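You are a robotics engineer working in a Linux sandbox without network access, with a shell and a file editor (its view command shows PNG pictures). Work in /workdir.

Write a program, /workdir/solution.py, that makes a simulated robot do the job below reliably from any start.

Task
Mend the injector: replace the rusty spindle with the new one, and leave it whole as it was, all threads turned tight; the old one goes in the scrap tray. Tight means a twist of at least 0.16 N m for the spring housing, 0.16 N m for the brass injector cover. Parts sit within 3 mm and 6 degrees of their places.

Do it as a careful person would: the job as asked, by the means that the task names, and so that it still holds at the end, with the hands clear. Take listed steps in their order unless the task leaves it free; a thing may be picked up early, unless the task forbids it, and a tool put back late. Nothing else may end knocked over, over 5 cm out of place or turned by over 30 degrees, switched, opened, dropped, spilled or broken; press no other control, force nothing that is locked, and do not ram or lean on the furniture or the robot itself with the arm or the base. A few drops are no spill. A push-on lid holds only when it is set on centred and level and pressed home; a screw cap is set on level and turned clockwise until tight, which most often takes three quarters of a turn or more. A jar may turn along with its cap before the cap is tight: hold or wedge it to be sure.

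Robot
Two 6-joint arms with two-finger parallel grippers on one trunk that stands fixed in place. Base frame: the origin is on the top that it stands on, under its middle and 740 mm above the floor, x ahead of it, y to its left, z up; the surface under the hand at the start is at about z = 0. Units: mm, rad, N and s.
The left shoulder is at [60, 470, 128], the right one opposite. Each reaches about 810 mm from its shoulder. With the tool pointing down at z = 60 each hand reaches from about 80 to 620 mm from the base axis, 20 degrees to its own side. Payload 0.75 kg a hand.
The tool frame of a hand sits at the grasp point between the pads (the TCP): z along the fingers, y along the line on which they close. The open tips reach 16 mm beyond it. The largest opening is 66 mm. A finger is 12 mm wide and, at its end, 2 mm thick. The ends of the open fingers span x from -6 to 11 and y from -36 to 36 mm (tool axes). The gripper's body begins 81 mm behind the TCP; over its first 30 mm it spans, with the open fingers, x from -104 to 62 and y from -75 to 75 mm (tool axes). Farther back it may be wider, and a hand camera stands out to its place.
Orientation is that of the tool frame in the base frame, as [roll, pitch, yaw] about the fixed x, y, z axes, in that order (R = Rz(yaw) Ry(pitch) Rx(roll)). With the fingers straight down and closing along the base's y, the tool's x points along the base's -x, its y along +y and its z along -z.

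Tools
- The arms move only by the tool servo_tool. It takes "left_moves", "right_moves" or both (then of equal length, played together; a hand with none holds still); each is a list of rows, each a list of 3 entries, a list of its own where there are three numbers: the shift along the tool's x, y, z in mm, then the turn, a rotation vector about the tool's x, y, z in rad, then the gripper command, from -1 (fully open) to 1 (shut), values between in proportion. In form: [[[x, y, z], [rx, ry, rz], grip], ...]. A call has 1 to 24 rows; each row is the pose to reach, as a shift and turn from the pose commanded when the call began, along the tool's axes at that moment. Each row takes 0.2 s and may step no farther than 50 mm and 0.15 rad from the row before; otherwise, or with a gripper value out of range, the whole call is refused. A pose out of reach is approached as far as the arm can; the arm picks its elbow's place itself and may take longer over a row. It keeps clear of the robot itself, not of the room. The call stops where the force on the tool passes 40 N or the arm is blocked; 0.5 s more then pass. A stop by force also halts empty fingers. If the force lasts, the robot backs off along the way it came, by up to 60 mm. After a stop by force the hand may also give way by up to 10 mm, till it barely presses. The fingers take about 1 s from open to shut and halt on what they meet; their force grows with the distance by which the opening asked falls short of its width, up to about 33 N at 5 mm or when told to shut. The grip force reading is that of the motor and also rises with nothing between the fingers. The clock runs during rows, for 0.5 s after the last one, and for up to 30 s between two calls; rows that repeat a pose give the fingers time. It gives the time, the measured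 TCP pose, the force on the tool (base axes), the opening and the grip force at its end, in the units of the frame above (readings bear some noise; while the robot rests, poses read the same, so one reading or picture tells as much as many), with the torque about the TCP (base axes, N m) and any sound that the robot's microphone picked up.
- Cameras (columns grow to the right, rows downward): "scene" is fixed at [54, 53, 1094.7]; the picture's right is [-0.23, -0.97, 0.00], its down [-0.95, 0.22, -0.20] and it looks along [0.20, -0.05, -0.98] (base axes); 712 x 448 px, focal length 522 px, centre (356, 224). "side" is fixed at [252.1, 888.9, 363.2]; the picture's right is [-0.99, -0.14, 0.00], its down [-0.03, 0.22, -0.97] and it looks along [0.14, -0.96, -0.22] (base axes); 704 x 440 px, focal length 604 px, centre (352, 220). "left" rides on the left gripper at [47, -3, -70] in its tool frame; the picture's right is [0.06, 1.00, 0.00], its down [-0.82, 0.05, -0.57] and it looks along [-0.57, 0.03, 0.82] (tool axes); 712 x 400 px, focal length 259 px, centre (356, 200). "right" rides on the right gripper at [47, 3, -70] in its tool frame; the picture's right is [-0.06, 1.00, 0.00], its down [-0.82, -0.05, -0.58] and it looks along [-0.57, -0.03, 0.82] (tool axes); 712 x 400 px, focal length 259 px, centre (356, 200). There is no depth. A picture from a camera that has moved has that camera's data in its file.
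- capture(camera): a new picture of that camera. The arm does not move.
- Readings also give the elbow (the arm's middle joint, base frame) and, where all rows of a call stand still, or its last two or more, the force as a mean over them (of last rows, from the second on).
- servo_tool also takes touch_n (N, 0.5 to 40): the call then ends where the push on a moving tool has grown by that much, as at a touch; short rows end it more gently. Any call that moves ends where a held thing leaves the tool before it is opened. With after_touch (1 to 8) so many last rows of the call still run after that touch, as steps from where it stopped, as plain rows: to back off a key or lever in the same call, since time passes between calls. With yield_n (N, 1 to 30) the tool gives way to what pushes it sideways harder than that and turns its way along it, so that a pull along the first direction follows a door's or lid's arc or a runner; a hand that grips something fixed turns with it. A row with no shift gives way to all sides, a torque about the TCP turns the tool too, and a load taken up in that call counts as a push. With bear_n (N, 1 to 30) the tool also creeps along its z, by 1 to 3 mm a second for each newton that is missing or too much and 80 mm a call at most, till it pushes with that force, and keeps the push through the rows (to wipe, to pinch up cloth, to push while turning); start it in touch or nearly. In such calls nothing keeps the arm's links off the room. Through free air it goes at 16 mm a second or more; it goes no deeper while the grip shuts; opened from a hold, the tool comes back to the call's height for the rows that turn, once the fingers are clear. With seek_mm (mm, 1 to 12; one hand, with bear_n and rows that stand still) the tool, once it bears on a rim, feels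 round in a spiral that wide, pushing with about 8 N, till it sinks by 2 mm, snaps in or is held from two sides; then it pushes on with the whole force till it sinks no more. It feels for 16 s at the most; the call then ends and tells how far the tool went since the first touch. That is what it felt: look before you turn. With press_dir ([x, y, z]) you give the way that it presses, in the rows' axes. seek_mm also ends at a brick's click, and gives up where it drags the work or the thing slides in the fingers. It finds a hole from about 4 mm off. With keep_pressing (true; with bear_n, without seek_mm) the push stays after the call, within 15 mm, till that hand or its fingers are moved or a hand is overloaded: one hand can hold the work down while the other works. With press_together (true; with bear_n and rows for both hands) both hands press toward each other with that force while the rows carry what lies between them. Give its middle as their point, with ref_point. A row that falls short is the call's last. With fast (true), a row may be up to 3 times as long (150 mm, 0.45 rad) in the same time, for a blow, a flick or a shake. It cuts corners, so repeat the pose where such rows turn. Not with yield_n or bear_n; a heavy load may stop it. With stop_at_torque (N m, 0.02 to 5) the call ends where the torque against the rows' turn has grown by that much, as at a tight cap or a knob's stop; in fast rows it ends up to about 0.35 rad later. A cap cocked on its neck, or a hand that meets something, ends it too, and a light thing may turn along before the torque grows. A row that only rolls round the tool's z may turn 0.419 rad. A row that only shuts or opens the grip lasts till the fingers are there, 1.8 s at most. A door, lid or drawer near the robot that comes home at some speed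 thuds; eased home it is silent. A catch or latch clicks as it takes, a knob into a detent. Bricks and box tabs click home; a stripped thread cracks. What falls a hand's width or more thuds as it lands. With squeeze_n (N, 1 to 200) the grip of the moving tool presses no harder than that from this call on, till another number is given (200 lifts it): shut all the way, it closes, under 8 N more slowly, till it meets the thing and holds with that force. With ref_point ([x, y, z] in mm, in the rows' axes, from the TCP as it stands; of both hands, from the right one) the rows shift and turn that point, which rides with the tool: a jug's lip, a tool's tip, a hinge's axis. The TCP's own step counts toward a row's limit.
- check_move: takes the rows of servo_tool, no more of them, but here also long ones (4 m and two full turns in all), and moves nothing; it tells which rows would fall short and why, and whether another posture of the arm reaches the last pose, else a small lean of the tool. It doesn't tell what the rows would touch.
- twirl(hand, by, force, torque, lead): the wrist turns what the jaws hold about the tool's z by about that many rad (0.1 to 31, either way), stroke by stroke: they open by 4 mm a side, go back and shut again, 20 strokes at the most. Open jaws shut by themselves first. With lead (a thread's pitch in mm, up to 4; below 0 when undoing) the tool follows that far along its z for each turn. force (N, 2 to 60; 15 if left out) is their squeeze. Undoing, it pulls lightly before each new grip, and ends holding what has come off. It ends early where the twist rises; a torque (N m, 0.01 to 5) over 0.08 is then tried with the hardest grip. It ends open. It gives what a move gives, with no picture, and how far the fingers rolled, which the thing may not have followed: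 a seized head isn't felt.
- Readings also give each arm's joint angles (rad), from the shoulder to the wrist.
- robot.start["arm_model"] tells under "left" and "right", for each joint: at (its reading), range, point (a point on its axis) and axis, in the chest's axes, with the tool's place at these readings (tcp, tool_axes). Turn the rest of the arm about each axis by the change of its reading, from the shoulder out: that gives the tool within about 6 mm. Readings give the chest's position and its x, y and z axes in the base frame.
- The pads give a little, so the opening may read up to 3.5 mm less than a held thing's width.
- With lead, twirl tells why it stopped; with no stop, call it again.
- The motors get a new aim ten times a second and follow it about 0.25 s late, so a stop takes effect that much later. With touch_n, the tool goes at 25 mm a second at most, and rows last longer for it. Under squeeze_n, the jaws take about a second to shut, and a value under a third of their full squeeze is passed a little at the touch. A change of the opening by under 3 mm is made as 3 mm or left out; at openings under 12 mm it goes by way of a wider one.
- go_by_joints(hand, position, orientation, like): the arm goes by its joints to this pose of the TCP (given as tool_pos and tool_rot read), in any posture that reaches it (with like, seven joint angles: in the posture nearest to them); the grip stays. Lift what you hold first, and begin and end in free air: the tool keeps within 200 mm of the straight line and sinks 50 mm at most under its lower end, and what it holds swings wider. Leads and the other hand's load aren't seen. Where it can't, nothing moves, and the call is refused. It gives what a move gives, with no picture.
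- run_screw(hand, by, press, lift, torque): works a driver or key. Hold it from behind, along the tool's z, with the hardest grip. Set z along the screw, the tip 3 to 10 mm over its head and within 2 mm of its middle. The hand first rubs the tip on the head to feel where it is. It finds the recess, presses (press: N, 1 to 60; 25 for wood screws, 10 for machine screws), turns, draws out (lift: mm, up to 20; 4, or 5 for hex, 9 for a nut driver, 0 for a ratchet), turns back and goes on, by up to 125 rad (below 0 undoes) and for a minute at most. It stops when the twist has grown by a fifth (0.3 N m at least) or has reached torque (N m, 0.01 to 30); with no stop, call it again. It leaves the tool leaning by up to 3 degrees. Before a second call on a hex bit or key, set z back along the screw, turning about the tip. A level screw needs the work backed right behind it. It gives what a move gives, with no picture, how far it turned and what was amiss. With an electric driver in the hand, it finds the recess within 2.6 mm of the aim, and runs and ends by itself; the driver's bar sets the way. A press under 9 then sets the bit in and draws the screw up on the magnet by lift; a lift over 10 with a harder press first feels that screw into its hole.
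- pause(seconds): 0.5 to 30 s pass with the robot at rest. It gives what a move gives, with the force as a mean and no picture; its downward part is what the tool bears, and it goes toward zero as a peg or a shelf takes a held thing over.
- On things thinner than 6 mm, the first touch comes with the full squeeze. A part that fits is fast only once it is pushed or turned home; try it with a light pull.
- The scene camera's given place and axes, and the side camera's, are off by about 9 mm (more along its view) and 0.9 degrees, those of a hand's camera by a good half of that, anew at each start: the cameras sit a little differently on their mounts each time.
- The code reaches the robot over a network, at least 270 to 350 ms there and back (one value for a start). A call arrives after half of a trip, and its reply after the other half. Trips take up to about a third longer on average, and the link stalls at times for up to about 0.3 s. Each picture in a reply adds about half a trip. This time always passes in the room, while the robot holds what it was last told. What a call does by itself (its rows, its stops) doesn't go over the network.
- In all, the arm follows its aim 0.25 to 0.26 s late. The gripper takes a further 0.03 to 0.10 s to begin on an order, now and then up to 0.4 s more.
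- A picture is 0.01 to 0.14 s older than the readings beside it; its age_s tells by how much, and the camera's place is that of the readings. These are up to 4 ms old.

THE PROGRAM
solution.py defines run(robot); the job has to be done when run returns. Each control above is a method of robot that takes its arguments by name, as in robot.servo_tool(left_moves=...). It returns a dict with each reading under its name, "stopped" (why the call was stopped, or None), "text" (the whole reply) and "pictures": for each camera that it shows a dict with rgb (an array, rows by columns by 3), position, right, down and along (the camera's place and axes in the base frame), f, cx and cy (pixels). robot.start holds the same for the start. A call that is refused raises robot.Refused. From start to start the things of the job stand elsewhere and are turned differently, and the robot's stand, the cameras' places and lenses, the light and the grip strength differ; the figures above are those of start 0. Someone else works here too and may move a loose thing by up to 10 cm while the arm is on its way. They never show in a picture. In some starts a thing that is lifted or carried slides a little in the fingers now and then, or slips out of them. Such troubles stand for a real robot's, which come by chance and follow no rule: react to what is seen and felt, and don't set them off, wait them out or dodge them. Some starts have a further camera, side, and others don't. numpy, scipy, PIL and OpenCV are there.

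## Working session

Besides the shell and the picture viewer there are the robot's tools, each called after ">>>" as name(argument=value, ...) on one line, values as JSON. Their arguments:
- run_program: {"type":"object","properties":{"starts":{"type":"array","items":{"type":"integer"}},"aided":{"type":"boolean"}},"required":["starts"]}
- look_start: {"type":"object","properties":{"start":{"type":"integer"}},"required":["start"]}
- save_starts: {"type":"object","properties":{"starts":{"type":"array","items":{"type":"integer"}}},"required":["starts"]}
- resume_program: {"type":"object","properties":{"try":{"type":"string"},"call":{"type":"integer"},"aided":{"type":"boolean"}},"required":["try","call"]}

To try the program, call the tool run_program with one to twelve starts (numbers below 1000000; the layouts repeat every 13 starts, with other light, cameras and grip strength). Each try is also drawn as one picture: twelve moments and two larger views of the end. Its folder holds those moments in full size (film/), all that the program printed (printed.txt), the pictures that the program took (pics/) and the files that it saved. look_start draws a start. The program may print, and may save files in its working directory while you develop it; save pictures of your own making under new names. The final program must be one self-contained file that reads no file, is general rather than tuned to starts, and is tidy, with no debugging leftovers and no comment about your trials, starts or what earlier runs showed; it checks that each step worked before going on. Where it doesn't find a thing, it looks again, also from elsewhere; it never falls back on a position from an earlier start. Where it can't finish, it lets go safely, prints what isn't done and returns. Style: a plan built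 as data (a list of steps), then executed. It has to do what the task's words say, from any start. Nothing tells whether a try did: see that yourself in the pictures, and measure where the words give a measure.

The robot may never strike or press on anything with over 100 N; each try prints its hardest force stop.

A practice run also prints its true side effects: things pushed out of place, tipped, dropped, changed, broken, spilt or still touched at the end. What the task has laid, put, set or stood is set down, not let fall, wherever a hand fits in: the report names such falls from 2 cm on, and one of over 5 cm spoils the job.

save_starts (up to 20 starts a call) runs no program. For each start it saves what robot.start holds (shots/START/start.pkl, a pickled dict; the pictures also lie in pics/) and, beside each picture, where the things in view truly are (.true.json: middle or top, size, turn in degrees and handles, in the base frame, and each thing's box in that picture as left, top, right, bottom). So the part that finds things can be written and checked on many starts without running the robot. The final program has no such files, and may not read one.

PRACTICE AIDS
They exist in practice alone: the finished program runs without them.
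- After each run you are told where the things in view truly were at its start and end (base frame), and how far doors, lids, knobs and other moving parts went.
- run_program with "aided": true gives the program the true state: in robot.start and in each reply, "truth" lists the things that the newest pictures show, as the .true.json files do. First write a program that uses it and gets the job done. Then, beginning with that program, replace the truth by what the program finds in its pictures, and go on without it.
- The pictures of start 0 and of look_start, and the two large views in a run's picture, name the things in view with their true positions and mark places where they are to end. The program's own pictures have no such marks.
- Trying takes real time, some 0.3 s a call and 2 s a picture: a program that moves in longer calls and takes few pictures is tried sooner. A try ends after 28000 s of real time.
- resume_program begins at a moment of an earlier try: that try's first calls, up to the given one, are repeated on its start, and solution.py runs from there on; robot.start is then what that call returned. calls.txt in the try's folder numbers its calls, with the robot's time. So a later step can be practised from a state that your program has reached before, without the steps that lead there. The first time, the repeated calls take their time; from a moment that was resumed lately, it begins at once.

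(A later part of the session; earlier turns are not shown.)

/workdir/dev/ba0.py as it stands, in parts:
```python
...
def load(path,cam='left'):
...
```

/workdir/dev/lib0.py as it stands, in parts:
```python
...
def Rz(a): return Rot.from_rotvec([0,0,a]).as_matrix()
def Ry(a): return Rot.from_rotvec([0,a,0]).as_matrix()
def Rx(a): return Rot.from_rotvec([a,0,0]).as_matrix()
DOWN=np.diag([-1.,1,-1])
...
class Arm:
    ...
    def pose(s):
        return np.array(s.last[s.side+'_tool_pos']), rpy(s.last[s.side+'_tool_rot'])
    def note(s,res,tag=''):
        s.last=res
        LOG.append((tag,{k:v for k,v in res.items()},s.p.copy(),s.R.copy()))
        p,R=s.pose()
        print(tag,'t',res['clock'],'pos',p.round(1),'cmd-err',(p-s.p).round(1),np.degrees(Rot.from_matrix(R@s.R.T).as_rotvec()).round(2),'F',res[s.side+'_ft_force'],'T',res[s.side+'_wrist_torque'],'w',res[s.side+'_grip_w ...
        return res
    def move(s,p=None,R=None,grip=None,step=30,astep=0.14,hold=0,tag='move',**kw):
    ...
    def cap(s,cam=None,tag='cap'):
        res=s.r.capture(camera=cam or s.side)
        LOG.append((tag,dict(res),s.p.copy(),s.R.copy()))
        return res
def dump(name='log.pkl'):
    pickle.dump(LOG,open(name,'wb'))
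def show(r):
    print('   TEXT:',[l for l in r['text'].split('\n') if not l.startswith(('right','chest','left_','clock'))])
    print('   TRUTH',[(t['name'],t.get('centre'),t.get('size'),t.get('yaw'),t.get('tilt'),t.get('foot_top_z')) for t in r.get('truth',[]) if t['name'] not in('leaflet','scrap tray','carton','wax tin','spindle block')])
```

>>> resume_program(try="005_start0", call=29, aided=true)

```text
start 0: the program ran to its end; ended at 532 s after 29 calls; force stops 0; side effects: inj cover is still touched; picture: runs/006_start0/film.png
truly, at the start (base frame, mm): new spindle middle [286.0, 129.0, 38.0], turned 158.0 degrees; brass injector cover middle [340.0, 200.0, 114.0], turned -90.0 degrees; scrap tray top [430.0, -20.0, 4.0], turned -90.0 degrees; leaflet middle [664.0, 179.0, 133.0], turned -107.0 degrees
truly, at the end (base frame, mm): new spindle middle [286.0, 129.0, 38.0], turned 158.0 degrees; spring housing middle [340.0, 200.0, 116.0], turned -90.0 degrees; brass injector cover middle [340.0, 200.0, 188.0], turned 155.0 degrees; scrap tray top [430.0, -20.0, 4.0], turned -90.0 degrees; spindle block middle [310.0, 0.0, 15.0], turned -90.0 degrees; scrap tray middle [430.0, -20.0, 14.0], turned -90.0 degrees; leaflet middle [664.0, 179.0, 133.0], turned -107.0 degrees
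 -0.5, 0.9] T [-0.03, 0.0, -0.02] w 65.8 0.0 stop None []
   TEXT: ['fingers rolled: -3.246', 'strokes: 5']
   TRUTH [('new spindle', [286.0, 129.0, 38.0], [20.0, 20.0, 75.0], 158.0, 0, [0.0, 75.0]), ('brass injector cover', [340.0, 200.0, 119.0], [48.0, 48.0, 80.0], 55.0, 0, [79.0, 159.0])]
twirl t 522.7 pos [337.7 205.  133.6] cmd-err [-2.3  5.  -0.4] [ 3.63 -0.45 99.89] F [-0.6, 1.6, -0.8] T [-0.03, -0.04, 0.0] w 65.8 0.1 stop None []
   TEXT: ['fingers rolled: -8.046', 'strokes: 5']
   TRUTH [('new spindle', [286.0, 129.0, 38.0], [20.0, 20.0, 75.0], 158.0, 0, [0.0, 75.0]), ('brass injector cover', [340.0, 200.0, 119.0], [48.0, 48.0, 80.0], 154.0, 0, [79.0, 159.0])]
move t 524.6 pos [337.7 205.  133.7] cmd-err [0.  0.  0.1] [0.11 0.02 0.  ] F [0.3, -0.2, 0.9] T [-0.02, 0.04, 0.04] w 46.8 33.3 stop None []
   TEXT: ["left joints allow a turn about the tool's z of: [5.411, -0.524]"]
   TRUTH [('new spindle', [286.0, 129.0, 38.0], [20.0, 20.0, 75.0], 158.0, 0, [0.0, 75.0]), ('brass injector cover', [340.0, 200.0, 119.0], [48.0, 48.0, 80.0], 154.0, 0, [79.0, 159.0])]
move t 526.2 pos [336.5 206.3 149. ] cmd-err [ -1.2   1.3 -12.6] [1.14 1.13 0.03] F [-0.4, 0.5, -7.8] T [-0.12, -0.14, 0.01] w 46.8 33.0 stop None []
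   TEXT: ["left joints allow a turn about the tool's z of: [5.411, -0.524]"]
   TRUTH [('new spindle', [286.0, 129.0, 38.0], [20.0, 20.0, 75.0], 158.0, 0, [0.0, 75.0]), ('brass injector cover', [338.0, 202.0, 133.0], [48.0, 48.0, 80.0], 154.0, 1, [93.0, 174.0])]
move t 528.8 pos [337.2 206.4 174.2] cmd-err [ -0.5   1.4 -15.4] [1.6  1.5  0.04] F [-0.6, 0.3, -7.4] T [-0.12, -0.12, 0.03] w 46.8 32.4 stop None []
   TEXT: ["left joints allow a turn about the tool's z of: [5.411, -0.524]"]
   TRUTH [('new spindle', [286.0, 129.0, 38.0], [20.0, 20.0, 75.0], 158.0, 0, [0.0, 75.0]), ('spring housing', [340.0, 200.0, 116.0], [36.0, 36.0, 64.0], -90.0, 0, [84.0, 148.0]), ('brass injector cover', [339.0, 201.0, 159.0], [48.0, 48.0, 80.0], 154.0, 1, [118.0, 200.0])]
move t 531.4 pos [338.6 204.8 202.4] cmd-err [  0.9  -0.2 -15.2] [1.58 1.61 0.04] F [0.7, -0.5, -7.5] T [-0.08, -0.13, 0.01] w 46.8 32.6 stop None []
   TEXT: ["left joints allow a turn about the tool's z of: [5.411, -0.524]"]
   TRUTH [('new spindle', [286.0, 129.0, 38.0], [20.0, 20.0, 75.0], 158.0, 0, [0.0, 75.0]), ('spring housing', [340.0, 200.0, 116.0], [36.0, 36.0, 64.0], -90.0, 0, [84.0, 148.0]), ('brass injector cover', [340.0, 200.0, 187.0], [48.0, 48.0, 80.0], 155.0, 1, [146.0, 228.0])]
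```

```bash
cd /workdir; cut -c1-330 runs/006_start0/printed.txt | head -32
```

```text
move t 360.1 pos [336.9 200.8 222.5] cmd-err [ -0.1   0.8 -42.5] [ 0.89  0.89 -0.22] F [-2.8, 3.2, -3.8] T [-0.11, -0.11, -0.01] w 0.0 22.9 stop None []
move t 363.7 pos [333.3 318.  225.9] cmd-err [  3.3  -2.  -39.1] [0.54 1.09 0.21] F [5.3, -3.5, 2.8] T [0.0, -0.1, -0.01] w 0.0 23.1 stop None []
move t 365.7 pos [330.7 320.1  80.4] cmd-err [  0.7   0.1 -29.6] [-0.21 -0.11 -0.06] F [-0.3, -0.7, 2.7] T [0.07, 0.12, -0.03] w 0.0 23.2 stop None []
   TEXT: ['taken']
   TRUTH [('new spindle', [286.0, 129.0, 38.0], [20.0, 20.0, 75.0], 158.0, 0, [0.0, 75.0]), ('brass injector cover', [340.0, 200.0, 119.0], [48.0, 48.0, 80.0], 9.0, 0, [79.0, 159.0]), ('steel wear strip', [163.0, 680.0, 6.0], [150.0, 40.0, 12.0], -102.0, 0, [0.0, 12.0])]
move t 368.6 pos [330.9 319.7  38.9] cmd-err [  0.9  -0.3 -31.1] [-0.21 -0.11  0.06] F [1.4, -0.4, 2.9] T [0.12, 0.15, 0.0] w 0.0 23.4 stop None []
   TEXT: ["left joints allow a turn about the tool's z of: [3.491, -2.443]"]
   TRUTH [('new spindle', [286.0, 129.0, 38.0], [20.0, 20.0, 75.0], 158.0, 0, [0.0, 75.0]), ('brass injector cover', [340.0, 200.0, 119.0], [48.0, 48.0, 80.0], 9.0, 0, [79.0, 159.0]), ('steel wear strip', [163.0, 680.0, 6.0], [150.0, 40.0, 12.0], -102.0, 0, [0.0, 12.0])]
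move t 370.9 pos [330.1 320.4  36.9] cmd-err [-0.8  0.7 -2. ] [-0.21 -0.11  0.06] F [2.0, -0.7, 2.4] T [0.01, 0.19, -0.01] w 66.0 0.1 stop None []
   TEXT: ["left joints allow a turn about the tool's z of: [3.491, -2.443]"]
   TRUTH [('new spindle', [286.0, 129.0, 38.0], [20.0, 20.0, 75.0], 158.0, 0, [0.0, 75.0]), ('brass injector cover', [340.0, 200.0, 119.0], [48.0, 48.0, 80.0], 9.0, 0, [79.0, 159.0]), ('steel wear strip', [163.0, 680.0, 6.0], [150.0, 40.0, 12.0], -102.0, 0, [0.0, 12.0])]
move t 373.0 pos [326.6 321.  125.7] cmd-err [ -4.3   1.3 -13.2] [ 0.66  1.66 -0.09] F [-0.2, 0.8, -3.6] T [-0.1, -0.1, 0.01] w 66.0 0.0 stop None []
move t 375.3 pos [299.5 204.5 194.7] cmd-err [-0.5  4.5 -5.3] [ 0.14  0.17 -0.07] F [-4.4, 3.7, -2.7] T [-0.14, -0.07, 0.03] w 66.0 0.1 stop None []
   TEXT: ['taken']
   TRUTH [('new spindle', [286.0, 129.0, 38.0], [20.0, 20.0, 75.0], 158.0, 0, [0.0, 75.0]), ('brass injector cover', [340.0, 200.0, 119.0], [48.0, 48.0, 80.0], 9.0, 0, [79.0, 159.0])]
move t 377.4 pos [335.5 202.6 166. ] cmd-err [-4.5  2.6 -4. ] [ 0.42  0.57 -0.01] F [-4.7, 3.9, -2.4] T [0.1, 0.18, 0.02] w 66.0 0.0 stop None []
move t 379.6 pos [339.4 199.9 134.2] cmd-err [-0.6 -0.1  0.2] [-0.15 -0.11  0.24] F [1.5, -0.2, 3.1] T [0.11, 0.13, -0.02] w 66.0 0.0 stop None []
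twirl t 444.3 pos [346.6 201.8 136.6] cmd-err [6.6 1.8 2.6] [ 1.42 -1.25  5.99] F [0.4, -0.5, 0.9] T [-0.03, 0.0, -0.02] w 65.8 0.0 stop None []
   TEXT: ['fingers rolled: -3.246', 'strokes: 5']
   TRUTH [('new spindle', [286.0, 129.0, 38.0], [20.0, 20.0, 75.0], 158.0, 0, [0.0, 75.0]), ('brass injector cover', [340.0, 200.0, 119.0], [48.0, 48.0, 80.0], 55.0, 0, [79.0, 159.0])]
twirl t 522.7 pos [337.7 205.  133.6] cmd-err [-2.3  5.  -0.4] [ 3.63 -0.45 99.89] F [-0.6, 1.6, -0.8] T [-0.03, -0.04, 0.0] w 65.8 0.1 stop None []
   TEXT: ['fingers rolled: -8.046', 'strokes: 5']
   TRUTH [('new spindle', [286.0, 129.0, 38.0], [20.0, 20.0, 75.0], 158.0, 0, [0.0, 75.0]), ('brass injector cover', [340.0, 200.0, 119.0], [48.0, 48.0, 80.0], 154.0, 0, [79.0, 159.0])]
move t 524.6 pos [337.7 205.  133.7] cmd-err [0.  0.  0.1] [0.11 0.02 0.  ] F [0.3, -0.2, 0.9] T [-0.02, 0.04, 0.04] w 46.8 33.3 stop None []
   TEXT: ["left joints allow a turn about the tool's z of: [5.411, -0.524]"]
   TRUTH [('new spindle', [286.0, 129.0, 38.0], [20.0, 20.0, 75.0], 158.0, 0, [0.0, 75.0]), ('brass injector cover', [340.0, 200.0, 119.0], [48.0, 48.0, 80.0], 154.0, 0, [79.0, 159.0])]
move t 526.2 pos [336.5 206.3 149. ] cmd-err [ -1.2   1.3 -12.6] [1.14 1.13 0.03] F [-0.4, 0.5, -7.8] T [-0.12, -0.14, 0.01] w 46.8 33.0 stop None []
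   TEXT: ["left joints allow a turn about the tool's z of: [5.411, -0.524]"]
   TRUTH [('new spindle', [286.0, 129.0, 38.0], [20.0, 20.0, 75.0], 158.0, 0, [0.0, 75.0]), ('brass injector cover', [338.0, 202.0, 133.0], [48.0, 48.0, 80.0], 154.0, 1, [93.0, 174.0])]
move t 528.8 pos [337.2 206.4 174.2] cmd-err [ -0.5   1.4 -15.4] [1.6  1.5  0.04] F [-0.6, 0.3, -7.4] T [-0.12, -0.12, 0.03] w 46.8 32.4 stop None []
   TEXT: ["left joints allow a turn about the tool's z of: [5.411, -0.524]"]
   TRUTH [('new spindle', [286.0, 129.0, 38.0], [20.0, 20.0, 75.0], 158.0, 0, [0.0, 75.0]), ('spring housing', [340.0, 200.0, 116.0], [36.0, 36.0, 64.0], -90.0, 0, [84.0, 148.0]), ('brass injector cover', [339.0, 201.0, 159.0], [48.0, 48.0, 80.0], 154.0, 1, [118.0, 200.0])]
```

View /workdir/runs/006_start0/film.png

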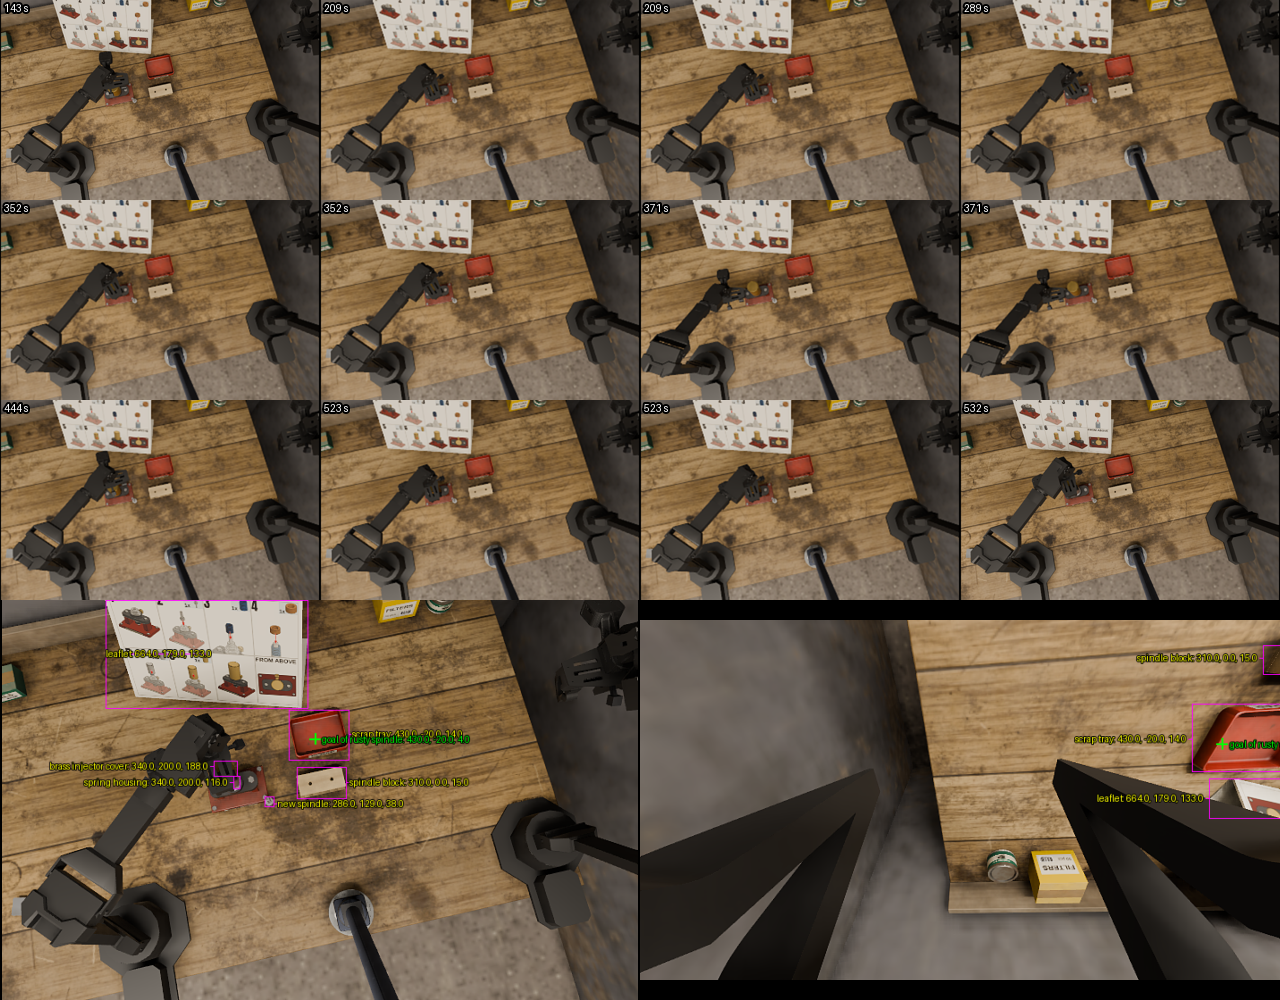

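```bash
cd /workdir/dev; cat >> lib0.py <<'E'
def goto(L,p,R=None,n=3,tol=1.0,**kw):
    p=np.array(p,float)
    L.move(p,R,**kw)
    for i in range(n):
        e=p-L.pose()[0]
        if np.linalg.norm(e)<tol: break
        L.move(L.p+e*0.9,tag='  corr')
def roll(L,a,dz=0,grip=None,**kw):
    n=int(np.ceil(abs(a)/0.3))
    rows=[[[0,0,dz*(i+1)/n],[0,0,a*(i+1)/n],L.grip] for i in range(n)]
    res=L.r.servo_tool(**{L.side+'_moves':rows},**kw)
    L.p=L.p+L.R@[0,0,dz]; L.R=L.R@Rz(a)
    return L.note(res,'roll')
def unscrew(L,n,half=1.5):
    roll(L,half)
    for k in range(n):
        L.move(grip=1,tag='shut')
        show(roll(L,-2*half,-1.5*2*half/6.283))
        L.move(grip=-1,tag='open')
        roll(L,2*half if k<n-1 else half)
E
cat > e3.py <<'E'
def run(robot):
    L=Arm(robot,'left')
    R=Rx(-0.015)@Ry(0.03)@DOWN
    def views(z,x=340,y=200):
        for dx,dy,yaw,dz in [(-70,0,0,0),(0,60,-1.2,0),(0,0,0,0)]:
            L.move([x+dx,y+dy,z+dz],Rz(yaw)@R,hold=2); show(L.cap())
        L.cap('side')
    def lift(n,h):
        for k in range(n):
            r=L.move(L.p+[0,0,h],step=8); show(r); L.cap(); L.cap('side')
    def put(x,y,z,top):
        L.move([x,y,top],R)
        L.move([x,y,z+20],R); show(L.cap())
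        r=L.move([x,y,z-8],R,step=5,touch_n=6); show(r); L.cap('side')
        r=L.move(grip=-1); show(r); L.cap()
        L.move(L.p+[0,0,100]); show(L.cap())
        L.move([x,y,top]); L.cap()
    L.move([340,200,200],R)
    goto(L,[340,200,138],step=10)
    unscrew(L,8)
    L.move(grip=1); lift(3,35)
    put(330,330,60,265)
    views(200)
    goto(L,[340,200,134],step=10); L.cap()
    unscrew(L,10)
    L.move(grip=1); lift(3,32)
    put(260,330,45,250)
    views(190)
    views(170)
    dump()
E
cat lib0.py e3.py > ../solution.py
```

```text
(no output)
```

>>> run_program(starts=[0], aided=true)

```text
start 0: the program ran to its end; ended at 250 s after 146 calls; force stops 0; side effects: none; picture: runs/007_start0/film.png
truly, at the start (base frame, mm): new spindle middle [286.0, 129.0, 38.0], turned 158.0 degrees; brass injector cover middle [340.0, 200.0, 114.0], turned -90.0 degrees; scrap tray top [430.0, -20.0, 4.0], turned -90.0 degrees; leaflet middle [664.0, 179.0, 133.0], turned -107.0 degrees
truly, at the end (base frame, mm): new spindle middle [286.0, 129.0, 38.0], turned 158.0 degrees; blue pressure spring middle [340.0, 200.0, 118.0], turned -90.0 degrees; bronze spring collar middle [340.0, 200.0, 136.0], turned -90.0 degrees; spring housing middle [264.0, 329.0, 32.0], turned -176.0 degrees; brass injector cover middle [333.0, 329.0, 40.0], turned -156.0 degrees; rusty spindle middle [340.0, 200.0, 102.0], turned -90.0 degrees; scrap tray top [430.0, -20.0, 4.0], turned -90.0 degrees; spindle block middle [310.0, 0.0, 15.0], turned -90.0 degrees; scrap tray middle [430.0, -20.0, 14.0], turned -90.0 degrees; leaflet middle [664.0, 179.0, 133.0], turned -107.0 degrees
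bronze spring collar', [340.0, 200.0, 136.0], [21.0, 21.0, 11.0], -90.0, 0, [130.0, 141.0]), ('spring housing', [264.0, 329.0, 32.0], [36.0, 36.0, 64.0], -176.0, 0, [0.0, 64.0]), ('brass injector cover', [333.0, 329.0, 40.0], [48.0, 48.0, 80.0], -156.0, 0, [0.0, 80.0]), ('rusty spindle', [340.0, 200.0, 102.0], [20.0, 20.0, 75.0], -90.0, 0, [64.0, 139.0])]
move t 241.8 pos [273.7 199.  166.3] cmd-err [ 3.7 -1.  -3.7] [ 1.47  0.46 -0.12] F [4.8, -5.3, 2.0] T [0.19, 0.09, -0.02] w 66.0 0.1 stop None []
   TEXT: ['taken']
   TRUTH [('new spindle', [286.0, 129.0, 38.0], [20.0, 20.0, 75.0], 158.0, 0, [0.0, 75.0]), ('blue pressure spring', [340.0, 200.0, 118.0], [20.0, 20.0, 25.0], -90.0, 0, [105.0, 130.0]), ('bronze spring collar', [340.0, 200.0, 136.0], [21.0, 21.0, 11.0], -90.0, 0, [130.0, 141.0]), ('spring housing', [264.0, 329.0, 32.0], [36.0, 36.0, 64.0], -176.0, 0, [0.0, 64.0]), ('brass injector cover', [333.0, 329.0, 40.0], [48.0, 48.0, 80.0], -156.0, 0, [0.0, 80.0]), ('rusty spindle', [340.0, 200.0, 102.0], [20.0, 20.0, 75.0], -90.0, 0, [64.0, 139.0])]
move t 245.3 pos [338.1 261.4 174.6] cmd-err [-1.9  1.4  4.6] [ 0.34 -0.39  0.15] F [-4.8, 4.0, -2.9] T [-0.12, -0.13, 0.05] w 66.0 0.1 stop None []
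   TEXT: ['taken']
   TRUTH [('new spindle', [286.0, 129.0, 38.0], [20.0, 20.0, 75.0], 158.0, 0, [0.0, 75.0]), ('blue pressure spring', [340.0, 200.0, 118.0], [20.0, 20.0, 25.0], -90.0, 0, [105.0, 130.0]), ('bronze spring collar', [340.0, 200.0, 136.0], [21.0, 21.0, 11.0], -90.0, 0, [130.0, 141.0]), ('spring housing', [264.0, 329.0, 32.0], [36.0, 36.0, 64.0], -176.0, 0, [0.0, 64.0]), ('brass injector cover', [333.0, 329.0, 40.0], [48.0, 48.0, 80.0], -156.0, 0, [0.0, 80.0]), ('rusty spindle', [340.0, 200.0, 102.0], [20.0, 20.0, 75.0], -90.0, 0, [64.0, 139.0])]
move t 248.8 pos [338.1 203.4 174.1] cmd-err [-1.9  3.4  4.1] [ 0.65 -0.11 -0.03] F [-4.4, 5.1, -1.7] T [0.04, 0.07, -0.03] w 66.0 0.1 stop None []
   TEXT: ['taken']
   TRUTH [('new spindle', [286.0, 129.0, 38.0], [20.0, 20.0, 75.0], 158.0, 0, [0.0, 75.0]), ('blue pressure spring', [340.0, 200.0, 118.0], [20.0, 20.0, 25.0], -90.0, 0, [105.0, 130.0]), ('bronze spring collar', [340.0, 200.0, 136.0], [21.0, 21.0, 11.0], -90.0, 0, [130.0, 141.0]), ('spring housing', [264.0, 329.0, 32.0], [36.0, 36.0, 64.0], -176.0, 0, [0.0, 64.0]), ('brass injector cover', [333.0, 329.0, 40.0], [48.0, 48.0, 80.0], -156.0, 0, [0.0, 80.0]), ('rusty spindle', [340.0, 200.0, 102.0], [20.0, 20.0, 75.0], -90.0, 0, [64.0, 139.0])]
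```

```bash
cd /workdir; python3 - <<'E'
import pickle
L=pickle.load(open('runs/007_start0/log.pkl','rb'))
for tag,r,p,R in L:
    if tag=='roll' and r['left_grip_width']<60:
        print(r['clock'],r['left_tool_pos'],r['left_ft_force'],r['left_wrist_torque'],r['left_grip_width'],[(t['name'][:6],t['centre'],t['yaw'],t['tilt']) for t in r['truth'] if t['name'][:5] in('brass','sprin')])
E
P=runs/007_start0/pics; python3 - <<'E'
import cv2,glob,numpy as np
fs=sorted(glob.glob('/workdir/runs/007_start0/pics/*_left.png'))
sd=sorted(glob.glob('/workdir/runs/007_start0/pics/*_side.png'))
print(fs[-18:])
ims=[cv2.resize(cv2.imread(f)[::-1,::-1][110:400,220:500],None,fx=2.2,fy=2.2,interpolation=cv2.INTER_CUBIC) for f in [fs[-3],fs[-2],fs[-1],fs[-16],fs[-15]]]
s=cv2.imread(sd[-1])[240:410,280:444]
ims.append(cv2.resize(s,(ims[0].shape[1],ims[0].shape[0]),interpolation=cv2.INTER_CUBIC))
cv2.imwrite('/workdir/m0.png',np.vstack([np.hstack(ims[:3]),np.hstack(ims[3:])]))
E
```

```text
13.2 [338.7, 203.7, 135.1] [-4.3, 7.6, 5.1] [0.15, 0.24, -0.07] 47.5 [('brass ', [340.0, 200.0, 115.0], 81.0, 0)]
22.0 [338.8, 203.2, 134.8] [-1.2, 5.2, 4.8] [0.06, 0.3, -0.1] 46.5 [('brass ', [340.0, 200.0, 116.0], -108.0, 0)]
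30.9 [339.0, 203.0, 134.7] [-2.5, 4.9, 2.9] [0.02, 0.3, -0.04] 47.2 [('brass ', [340.0, 200.0, 116.0], 65.0, 0)]
39.7 [338.8, 203.0, 135.0] [-3.7, 5.3, 3.9] [-0.08, 0.2, 0.0] 47.2 [('brass ', [340.0, 200.0, 117.0], -125.0, 0)]
48.7 [338.6, 202.8, 135.4] [-2.9, 6.3, 2.3] [-0.02, 0.4, -0.06] 46.5 [('brass ', [340.0, 200.0, 118.0], 48.0, 0)]
57.5 [338.9, 203.6, 135.7] [-3.3, 6.4, 3.5] [-0.06, 0.28, -0.09] 47.5 [('brass ', [340.0, 200.0, 119.0], -139.0, 0)]
66.3 [338.9, 202.5, 135.6] [-2.6, 2.4, 2.3] [0.09, 0.22, -0.04] 47.2 [('brass ', [340.0, 199.0, 119.0], 32.0, 1)]
75.1 [338.7, 201.7, 136.3] [-0.4, 1.4, 2.1] [0.07, 0.21, -0.07] 46.8 [('brass ', [340.0, 199.0, 119.0], -156.0, 1)]
124.3 [338.9, 203.2, 130.5] [-6.5, 7.9, 7.5] [0.0, 0.2, -0.05] 34.8 [('spring', [340.0, 200.0, 117.0], 72.0, 0), ('brass ', [333.0, 329.0, 40.0], -156.0, 0)]
132.8 [339.0, 203.6, 130.4] [-5.3, 6.7, 7.8] [-0.08, 0.15, -0.05] 35.2 [('spring', [340.0, 200.0, 118.0], -116.0, 0), ('brass ', [333.0, 329.0, 40.0], -156.0, 0)]
141.3 [339.0, 203.4, 130.7] [-5.0, 6.9, 3.0] [-0.08, 0.04, -0.02] 35.0 [('spring', [340.0, 200.0, 118.0], 55.0, 0), ('brass ', [333.0, 329.0, 40.0], -156.0, 0)]
150.3 [338.9, 203.5, 130.7] [-5.0, 6.8, 5.3] [0.08, 0.04, -0.04] 34.8 [('spring', [340.0, 200.0, 119.0], -131.0, 0), ('brass ', [333.0, 329.0, 40.0], -156.0, 0)]
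159.1 [339.0, 203.6, 131.1] [-3.8, 5.2, 4.1] [0.09, 0.24, -0.08] 35.0 [('spring', [340.0, 200.0, 120.0], 44.0, 0), ('brass ', [333.0, 329.0, 40.0], -156.0, 0)]
167.7 [338.9, 203.5, 131.5] [-5.5, 7.2, 0.6] [-0.07, 0.19, -0.06] 35.2 [('spring', [340.0, 200.0, 121.0], -145.0, 0), ('brass ', [333.0, 329.0, 40.0], -156.0, 0)]
176.7 [339.0, 203.0, 131.7] [-3.5, 4.8, 2.7] [0.0, 0.04, -0.06] 34.8 [('spring', [340.0, 199.0, 121.0], 27.0, 1), ('brass ', [333.0, 329.0, 40.0], -156.0, 0)]
185.2 [338.8, 202.2, 132.4] [-4.5, 4.1, -0.3] [0.0, 0.02, -0.03] 35.2 [('spring', [340.0, 199.0, 121.0], -161.0, 1), ('brass ', [333.0, 329.0, 40.0], -156.0, 0)]
193.7 [339.0, 201.8, 132.9] [-3.6, 3.7, 1.7] [-0.02, -0.01, -0.09] 35.0 [('spring', [340.0, 199.0, 121.0], 11.0, 2), ('brass ', [333.0, 329.0, 40.0], -156.0, 0)]
202.4 [339.0, 202.7, 133.3] [-3.4, 4.4, 3.9] [0.05, 0.1, -0.05] 34.8 [('spring', [340.0, 199.0, 121.0], -176.0, 1), ('brass ', [333.0, 329.0, 40.0], -156.0, 0)]
['/workdir/runs/007_start0/pics/074_left.png', '/workdir/runs/007_start0/pics/076_left.png', '/workdir/runs/007_start0/pics/079_left.png', '/workdir/runs/007_start0/pics/081_left.png', '/workdir/runs/007_start0/pics/088_left.png', '/workdir/runs/007_start0/pics/142_left.png', '/workdir/runs/007_start0/pics/145_left.png', '/workdir/runs/007_start0/pics/149_left.png', '/workdir/runs/007_start0/pics/153_left.png', '/workdir/runs/007_start0/pics/157_left.png', '/workdir/runs/007_start0/pics/160_left.png', '/workdir/runs/007_start0/pics/162_left.png', '/workdir/runs/007_start0/pics/164_left.png', '/workdir/runs/007_start0/pics/166_left.png', '/workdir/runs/007_start0/pics/168_left.png', '/workdir/runs/007_start0/pics/172_left.png', '/workdir/runs/007_start0/pics/174_left.png', '/workdir/runs/007_start0/pics/176_left.png']
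```

View /workdir/m0.png

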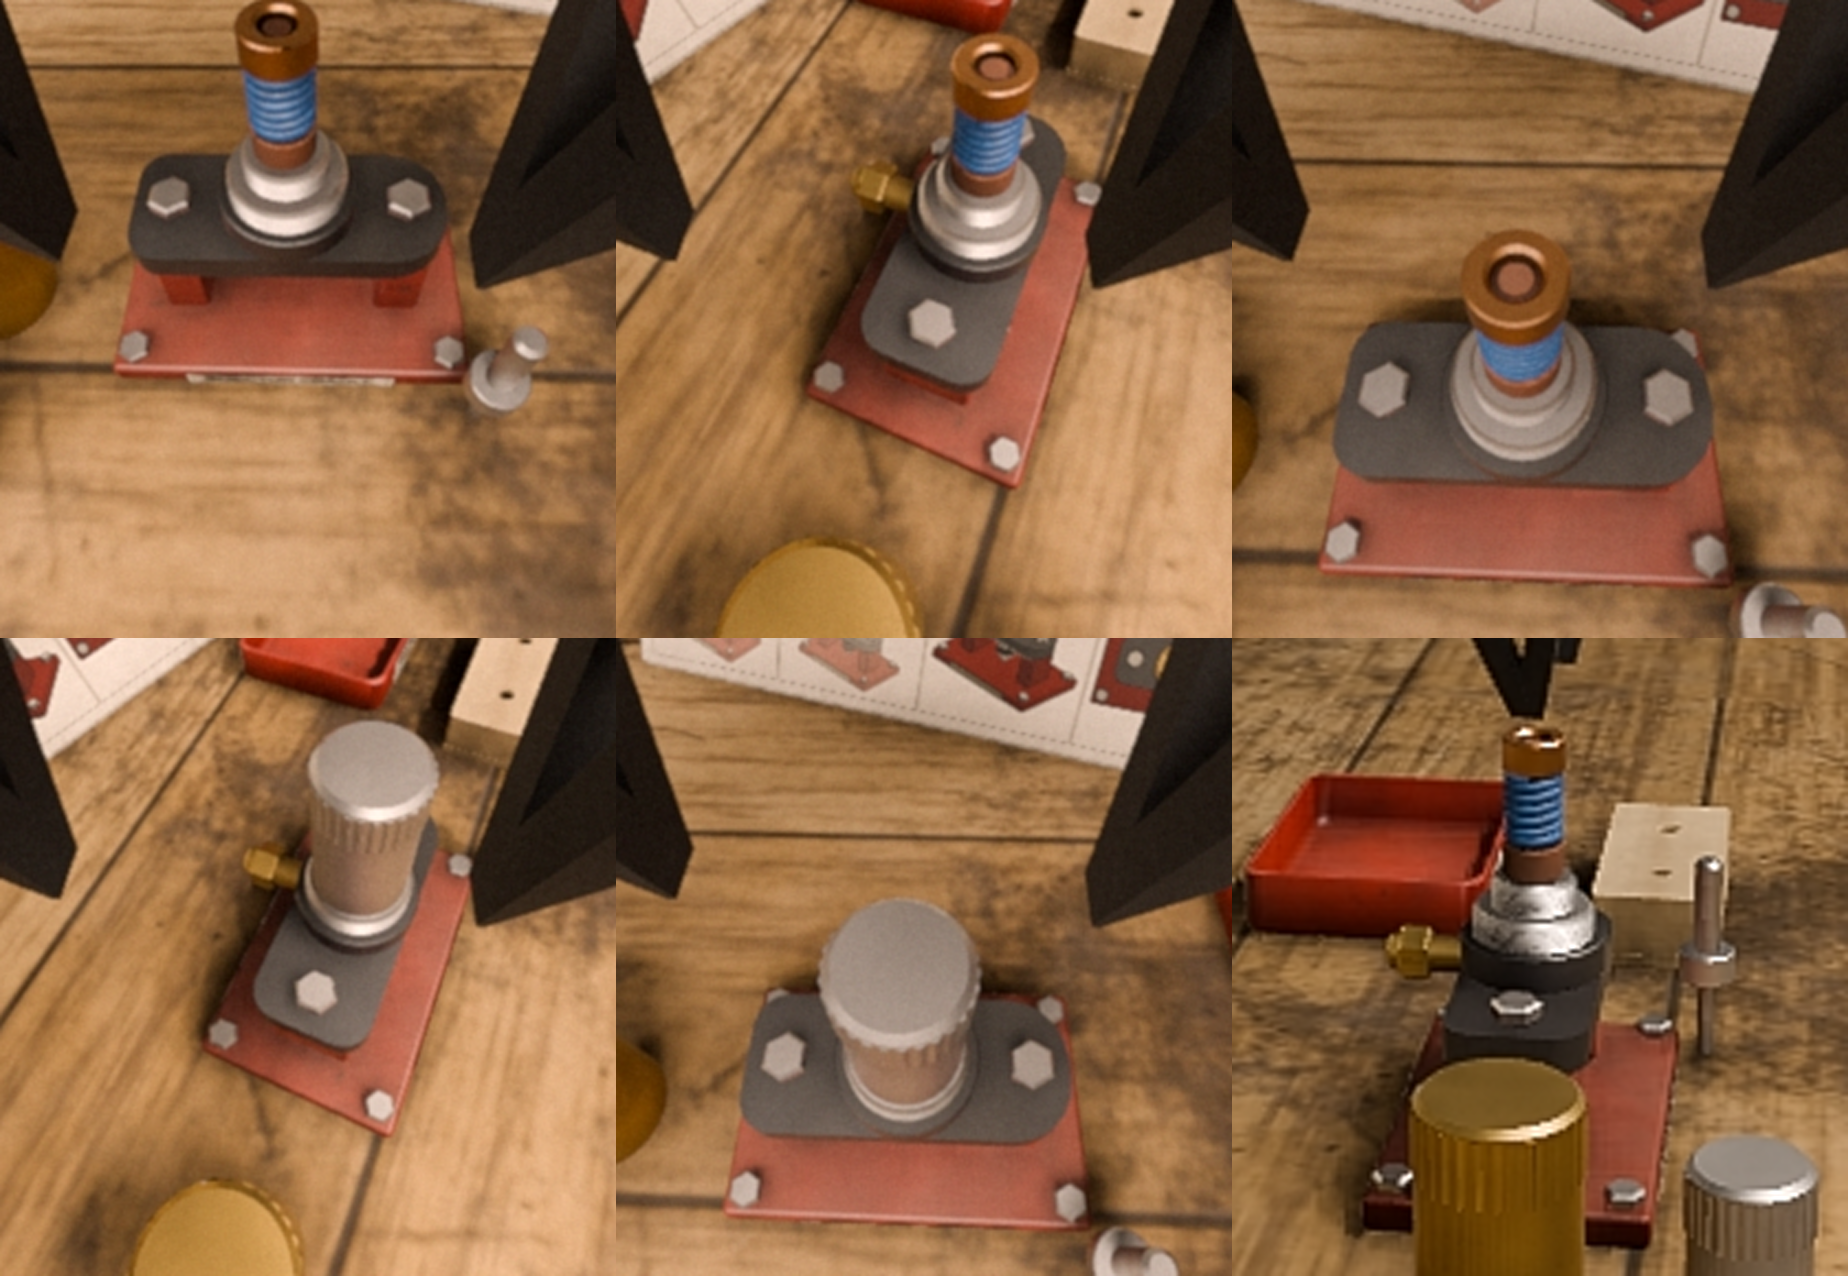

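```bash
cd /workdir/dev; cat > k0.py <<'E'
import pickle,numpy as np
from scipy.spatial.transform import Rotation as Rot
np.set_printoptions(suppress=True,linewidth=200,precision=2)
def zero_model(m):
    J=[0,1,3,4,5,6]
    pts=[np.array(m['point'][j]) for j in J]; ax=[np.array(m['axis'][j]) for j in J]; at=[m['at'][j] for j in J]
    ax=[a/np.linalg.norm(a) for a in ax]
    tcp=np.array(m['tcp']); R=np.array(m['tool_axes']).T
    for j in range(6):
        Q=Rot.from_rotvec(-ax[j]*at[j]).as_matrix()
        for k in range(j+1,6): pts[k]=pts[j]+Q@(pts[k]-pts[j]); ax[k]=Q@ax[k]
        tcp=pts[j]+Q@(tcp-pts[j]); R=Q@R
    return np.array(pts),np.array(ax),tcp,R
if __name__=='__main__':
  for s in (0,5):
    d=pickle.load(open(f'../shots/{s}/start.pkl','rb'))
    for side in('left','right'):
        p,a,t,R=zero_model(d['arm_model'][side]); print(side,p.tolist().__repr__()[:0],p.ravel(),'\n',a.ravel(),'\n',t,R.ravel())
E
python3 k0.py
```

```text
left  [ 60.   470.   -48.    60.   470.     0.   119.62 470.06 300.07 119.65 469.98 499.99 119.74 469.96 600.03 119.74 470.05 704.73] 
 [ 0.  0. -1. -0.  1.  0. -0.  1.  0. -0.  0. -1. -0.  1.  0. -0.  0. -1.] 
 [119.72 469.96 799.74] [ 1.  0. -0. -0.  1. -0.  0.  0.  1.]
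right  [  60.   -470.    -48.     60.   -470.      0.    119.55 -470.02  300.04  119.57 -470.04  500.12  119.6  -470.01  600.05  119.63 -469.99  704.75] 
 [ 0.  0.  1.  0.  1.  0.  0.  1. -0. -0. -0.  1. -0.  1. -0. -0.  0.  1.] 
 [ 119.54 -469.98  799.75] [ 1. -0. -0.  0.  1.  0.  0. -0.  1.]
left  [ 60.   470.   -48.    60.   470.     0.   119.56 470.   300.02 119.54 470.   500.03 119.51 470.   599.99 119.49 470.05 704.7 ] 
 [ 0.  0. -1. -0.  1.  0. -0.  1. -0.  0. -0. -1. -0.  1. -0.  0.  0. -1.] 
 [119.45 470.02 799.7 ] [ 1.  0. -0. -0.  1. -0.  0.  0.  1.]
right  [  60.   -470.    -48.     60.   -470.     -0.    119.5  -469.95  300.05  119.43 -469.96  500.07  119.5  -469.96  600.09  119.46 -469.94  704.79] 
 [ 0.  0.  1. -0.  1.  0. -0.  1. -0. -0.  0.  1.  0.  1. -0. -0.  0.  1.] 
 [ 119.4  -469.94  799.8 ] [ 1. -0. -0.  0.  1.  0.  0. -0.  1.]
```

```bash
cd /workdir/dev; cat > kin.py <<'E'
import numpy as np
from scipy.spatial.transform import Rotation as Rot
def Rz(a): c,s=np.cos(a),np.sin(a); return np.array([[c,-s,0],[s,c,0],[0,0,1.]])
def Ry(a): c,s=np.cos(a),np.sin(a); return np.array([[c,0,s],[0,1,0],[-s,0,c]])
UP=np.array([59.55,0,300.]); FORE=300.; HAND=199.75
def fk(q,sh):
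    R=Rz(q[0])@Ry(q[1]); e=sh+R@UP; R=R@Ry(q[2]); w=e+R[:,2]*FORE
    R=R@Rz(q[3])@Ry(q[4])@Rz(q[5]); return w+R[:,2]*HAND,R
def ik(p,R,sh):
    w=p-R[:,2]*HAND-sh; q1=np.arctan2(w[1],w[0]); r=np.hypot(w[0],w[1]); D=np.linalg.norm(w)
    U=np.linalg.norm(UP); b=np.arctan2(UP[0],UP[2])
    c=(D*D-U*U-FORE**2)/(2*U*FORE)
    if abs(c)>1: return None
    e=np.arccos(c); q2=np.arctan2(r,w[2])-np.arctan2(FORE*np.sin(e),U+FORE*c)-b; q3=e+b
    M=(Rz(q1)@Ry(q2+q3)).T@R
    return np.array([q1,q2,q3,np.arctan2(M[1,2],M[0,2]),np.arccos(np.clip(M[2,2],-1,1)),np.arctan2(M[2,1],-M[2,0])])
SH=np.array([60,470,128.])
E
cat > e4.py <<'E'
def run(robot):
    L=Arm(robot,'left')
    L.move([300,230,250],DOWN,hold=2)
    q0=ik(L.p,L.R,SH)
    def joints(qs,tag):
        rows=[]
        for q in qs:
            p,R=fk(q,SH)
            rows.append([(L.R.T@(p-L.p)).tolist(),Rot.from_matrix(L.R.T@R).as_rotvec().tolist(),-1])
        res=robot.servo_tool(left_moves=rows); L.p,L.R=p,R; L.note(res,tag)
    one=np.ones(6)*np.array([1,1,-1,1,1,1])
    for a in [0.04,0.03,0.02,0.015,0.01,0.005,0,-0.005,-0.01,-0.015,-0.02,-0.025,-0.03,-0.035,-0.03,-0.025,-0.02,-0.015,-0.01,-0.005,0,0.005,0.01,0.015,0.02,0.025,0.03,0.03,0.03]:
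        joints([q0+a*one],'st')
    for k in range(3):
        L.note(robot.pause(seconds=5),'pause')
    for sg in (1,-1):
      for amp in (0.02,0.03):
        for rep in (1,2):
            joints([q0+sg*0.04*one]*2,'pre')
            n=24//rep
            joints([q0+one*sg*amp*(-1)**(i+1)*(1-i/(n-1)) for i in range(n) for _ in range(rep)],f'dither{amp}_{rep}')
    dump()
E
cat lib0.py kin.py e4.py > ../solution.py
```

```text
(no output)
```

>>> run_program(starts=[0,1], aided=true)

```text
start 0: the program ran to its end; ended at 105 s after 49 calls; force stops 0; side effects: none; picture: runs/008_start0/film.png
truly, at the start (base frame, mm): new spindle middle [286.0, 129.0, 38.0], turned 158.0 degrees; brass injector cover middle [340.0, 200.0, 114.0], turned -90.0 degrees; scrap tray top [430.0, -20.0, 4.0], turned -90.0 degrees; leaflet middle [664.0, 179.0, 133.0], turned -107.0 degrees
truly, at the end (base frame, mm): new spindle middle [286.0, 129.0, 38.0], turned 158.0 degrees; brass injector cover middle [340.0, 200.0, 114.0], turned -90.0 degrees; scrap tray top [430.0, -20.0, 4.0], turned -90.0 degrees; spindle block middle [310.0, 0.0, 15.0], turned -90.0 degrees; scrap tray middle [430.0, -20.0, 14.0], turned -90.0 degrees; leaflet middle [664.0, 179.0, 133.0], turned -107.0 degrees
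 249.5] cmd-err [-0.5 -0.7  0.7] [ 0.19 -0.24  0.19] F [-2.0, 0.8, -0.6] T [-0.05, -0.02, 0.02] w 66.0 0.0 stop None []
pre t 51.3 pos [315.4 242.7 249.7] cmd-err [-2.4 -0.2  1.2] [-0.05 -0.53  0.19] F [-3.8, 3.1, -3.8] T [-0.15, -0.09, 0.01] w 66.0 0.2 stop None []
dither0.02_1 t 56.9 pos [301.3 229.3 244.8] cmd-err [ 1.3 -0.7 -5.2] [ 1.01  0.29 -0.09] F [0.4, -2.1, 0.2] T [0.04, 0.03, 0.05] w 66.0 0.1 stop None []
pre t 58.1 pos [314.9 244.3 248.2] cmd-err [-2.9  1.4 -0.3] [-0.05 -0.13  0.13] F [-5.1, 4.2, -3.9] T [-0.16, -0.05, -0.04] w 66.0 0.2 stop None []
dither0.02_2 t 63.7 pos [300.9 229.3 247.4] cmd-err [ 0.9 -0.7 -2.6] [ 0.49  0.11 -0.09] F [0.7, -1.1, -0.4] T [-0.08, 0.0, 0.04] w 66.0 0.1 stop None []
pre t 64.9 pos [315.5 243.9 248.1] cmd-err [-2.3  1.  -0.4] [ 0.18 -0.13  0.24] F [-4.5, 3.8, -4.4] T [-0.15, -0.07, 0.01] w 66.0 0.0 stop None []
dither0.03_1 t 70.5 pos [300.8 228.5 246.4] cmd-err [ 0.8 -1.5 -3.6] [0.61 0.29 0.09] F [3.2, -3.6, 3.1] T [0.17, 0.09, -0.02] w 66.0 0.1 stop None []
pre t 71.8 pos [315.2 243.5 247.5] cmd-err [-2.6  0.6 -1. ] [ 0.24 -0.42 -0.1 ] F [-4.0, 3.9, -3.7] T [-0.12, -0.09, 0.01] w 66.0 0.0 stop None []
dither0.03_2 t 77.4 pos [299.7 228.7 246.4] cmd-err [-0.3 -1.3 -3.6] [0.61 0.23 0.03] F [0.9, -1.8, 1.1] T [0.03, -0.04, 0.01] w 66.0 0.0 stop None []
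pre t 78.6 pos [284.5 216.8 246.3] cmd-err [ 3.  -1.4 -5.4] [1.31 0.16 0.  ] F [4.5, -4.8, 3.2] T [0.13, 0.08, -0.02] w 66.0 0.1 stop None []
dither0.02_1 t 84.2 pos [299.9 230.2 250.3] cmd-err [-0.1  0.2  0.3] [ 0.21 -0.34 -0.21] F [0.9, -0.4, 2.1] T [0.12, 0.13, 0.02] w 66.0 0.1 stop None []
pre t 85.5 pos [285.2 216.4 245.9] cmd-err [ 3.7 -1.8 -5.8] [ 1.14  0.56 -0.11] F [4.7, -5.2, 3.9] T [0.19, 0.11, 0.02] w 66.0 0.1 stop None []
dither0.02_2 t 91.1 pos [301.1 230.6 247.3] cmd-err [ 1.1  0.6 -2.7] [ 0.66  0.11 -0.21] F [1.7, -0.2, 0.9] T [0.07, 0.16, 0.0] w 66.0 0.1 stop None []
pre t 92.3 pos [283.  216.7 245.6] cmd-err [ 1.5 -1.5 -6.1] [1.2  0.27 0.  ] F [5.7, -4.7, 3.6] T [0.16, 0.07, -0.02] w 66.0 0.1 stop None []
dither0.03_1 t 97.9 pos [299.2 229.4 249.4] cmd-err [-0.8 -0.6 -0.6] [ 0.38 -0.   -0.09] F [0.0, 0.0, 1.0] T [0.08, 0.13, -0.01] w 66.0 0.1 stop None []
pre t 99.2 pos [284.7 216.8 246.2] cmd-err [ 3.2 -1.4 -5.5] [1.31 0.39 0.  ] F [5.4, -4.4, 3.7] T [0.17, 0.1, -0.03] w 66.0 0.1 stop None []
dither0.03_2 t 104.8 pos [299.3 229.5 247.4] cmd-err [-0.7 -0.5 -2.6] [ 0.72  0.29 -0.09] F [-0.9, 0.7, -1.0] T [0.13, 0.03, 0.02] w 66.0 0.1 stop None []

start 1: the program ran to its end; ended at 108 s after 49 calls; force stops 0; side effects: none; picture: runs/008_start1/film.png
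truly, at the start (base frame, mm): new spindle middle [268.0, 126.0, 38.0], turned -62.0 degrees; brass injector cover middle [240.0, 200.0, 114.0], turned -90.0 degrees; scrap tray top [330.0, -20.0, 4.0], turned -90.0 degrees; leaflet middle [450.0, 304.0, 133.0], turned -76.0 degrees; wax tin middle [627.0, -411.0, 23.0], turned -83.0 degrees
truly, at the end (base frame, mm): new spindle middle [268.0, 126.0, 38.0], turned -62.0 degrees; brass injector cover middle [240.0, 200.0, 114.0], turned -90.0 degrees; scrap tray top [330.0, -20.0, 4.0], turned -90.0 degrees; leaflet middle [450.0, 304.0, 133.0], turned -76.0 degrees; spindle block middle [210.0, 0.0, 15.0], turned -90.0 degrees; scrap tray middle [330.0, -20.0, 14.0], turned -90.0 degrees
] cmd-err [-1.3 -0.1 -0.2] [ 0.19 -0.24  0.07] F [-0.3, 0.1, -0.7] T [-0.04, -0.04, 0.04] w 65.9 0.0 stop None []
pre t 53.3 pos [315.4 243.2 246.8] cmd-err [-2.4  0.3 -1.7] [ 0.47 -0.13  0.01] F [-4.8, 3.2, -4.7] T [-0.13, -0.06, 0.05] w 65.9 0.1 stop None []
dither0.02_1 t 59.0 pos [300.3 229.2 243.6] cmd-err [ 0.3 -0.8 -6.4] [1.01 0.52 0.03] F [1.4, -0.3, -2.2] T [-0.15, -0.08, 0.02] w 65.9 0.0 stop None []
pre t 60.4 pos [314.4 242.1 247.2] cmd-err [-3.4 -0.8 -1.3] [ 0.12 -0.13 -0.17] F [-3.6, 2.6, -2.8] T [-0.08, -0.06, -0.02] w 65.9 0.1 stop None []
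dither0.02_2 t 66.0 pos [299.6 228.7 246.2] cmd-err [-0.4 -1.3 -3.8] [ 0.78  0.29 -0.15] F [1.8, -1.2, 0.6] T [0.13, 0.06, 0.02] w 65.9 0.1 stop None []
pre t 67.3 pos [314.7 242.6 248.2] cmd-err [-3.1 -0.3 -0.3] [ 0.35 -0.01  0.24] F [-5.1, 3.8, -3.8] T [-0.12, -0.09, -0.01] w 65.9 0.0 stop None []
dither0.03_1 t 73.0 pos [301.4 229.2 245.3] cmd-err [ 1.4 -0.8 -4.7] [0.89 0.4  0.09] F [1.7, -1.4, 1.5] T [0.04, 0.01, 0.01] w 65.9 0.1 stop None []
pre t 74.2 pos [314.2 243.2 248. ] cmd-err [-3.6  0.3 -0.5] [ 0.07 -0.24 -0.1 ] F [-5.0, 3.9, -4.2] T [-0.15, -0.04, -0.01] w 65.9 0.0 stop None []
dither0.03_2 t 79.9 pos [299.4 231.6 248.4] cmd-err [-0.6  1.6 -1.6] [0.72 0.   0.09] F [-2.5, 3.7, -3.3] T [-0.07, -0.12, 0.0] w 65.9 0.0 stop None []
pre t 81.2 pos [285.1 217.4 246.5] cmd-err [ 3.6 -0.8 -5.2] [ 1.31  0.67 -0.17] F [4.3, -3.7, 3.1] T [0.15, 0.09, -0.02] w 65.9 0.1 stop None []
dither0.02_1 t 86.8 pos [299.3 231.1 248.7] cmd-err [-0.7  1.1 -1.3] [0.61 0.   0.09] F [0.1, 1.1, -0.9] T [0.03, 0.0, 0.0] w 65.9 0.0 stop None []
pre t 88.1 pos [283.6 216.  246.3] cmd-err [ 2.1 -2.2 -5.4] [ 1.31  0.56 -0.  ] F [4.1, -3.9, 2.8] T [0.06, 0.06, -0.01] w 65.9 0.1 stop None []
dither0.02_2 t 93.8 pos [300.2 230.2 246.8] cmd-err [ 0.2  0.2 -3.2] [ 0.89 -0.   -0.02] F [-3.4, 2.7, -3.2] T [-0.1, -0.09, 0.01] w 65.9 0.2 stop None []
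pre t 95.0 pos [285.6 218.1 244.7] cmd-err [ 4.1 -0.1 -7. ] [1.54 0.68 0.12] F [4.7, -4.4, 2.6] T [0.15, 0.08, -0.05] w 65.9 0.0 stop None []
dither0.03_1 t 100.7 pos [300.9 229.4 247.6] cmd-err [ 0.9 -0.6 -2.4] [0.66 0.12 0.09] F [0.5, -0.8, 0.4] T [-0.09, -0.09, 0.01] w 65.9 0.1 stop None []
pre t 101.9 pos [283.  217.6 244.1] cmd-err [ 1.5 -0.6 -7.6] [ 1.6   0.44 -0.23] F [5.1, -4.3, 3.0] T [0.16, 0.08, -0.01] w 65.9 0.0 stop None []
dither0.03_2 t 107.7 pos [302.1 230.5 244.1] cmd-err [ 2.1  0.5 -5.9] [1.12 0.4  0.09] F [1.9, -1.7, -0.4] T [0.04, -0.05, 0.02] w 65.9 0.1 stop None []
```

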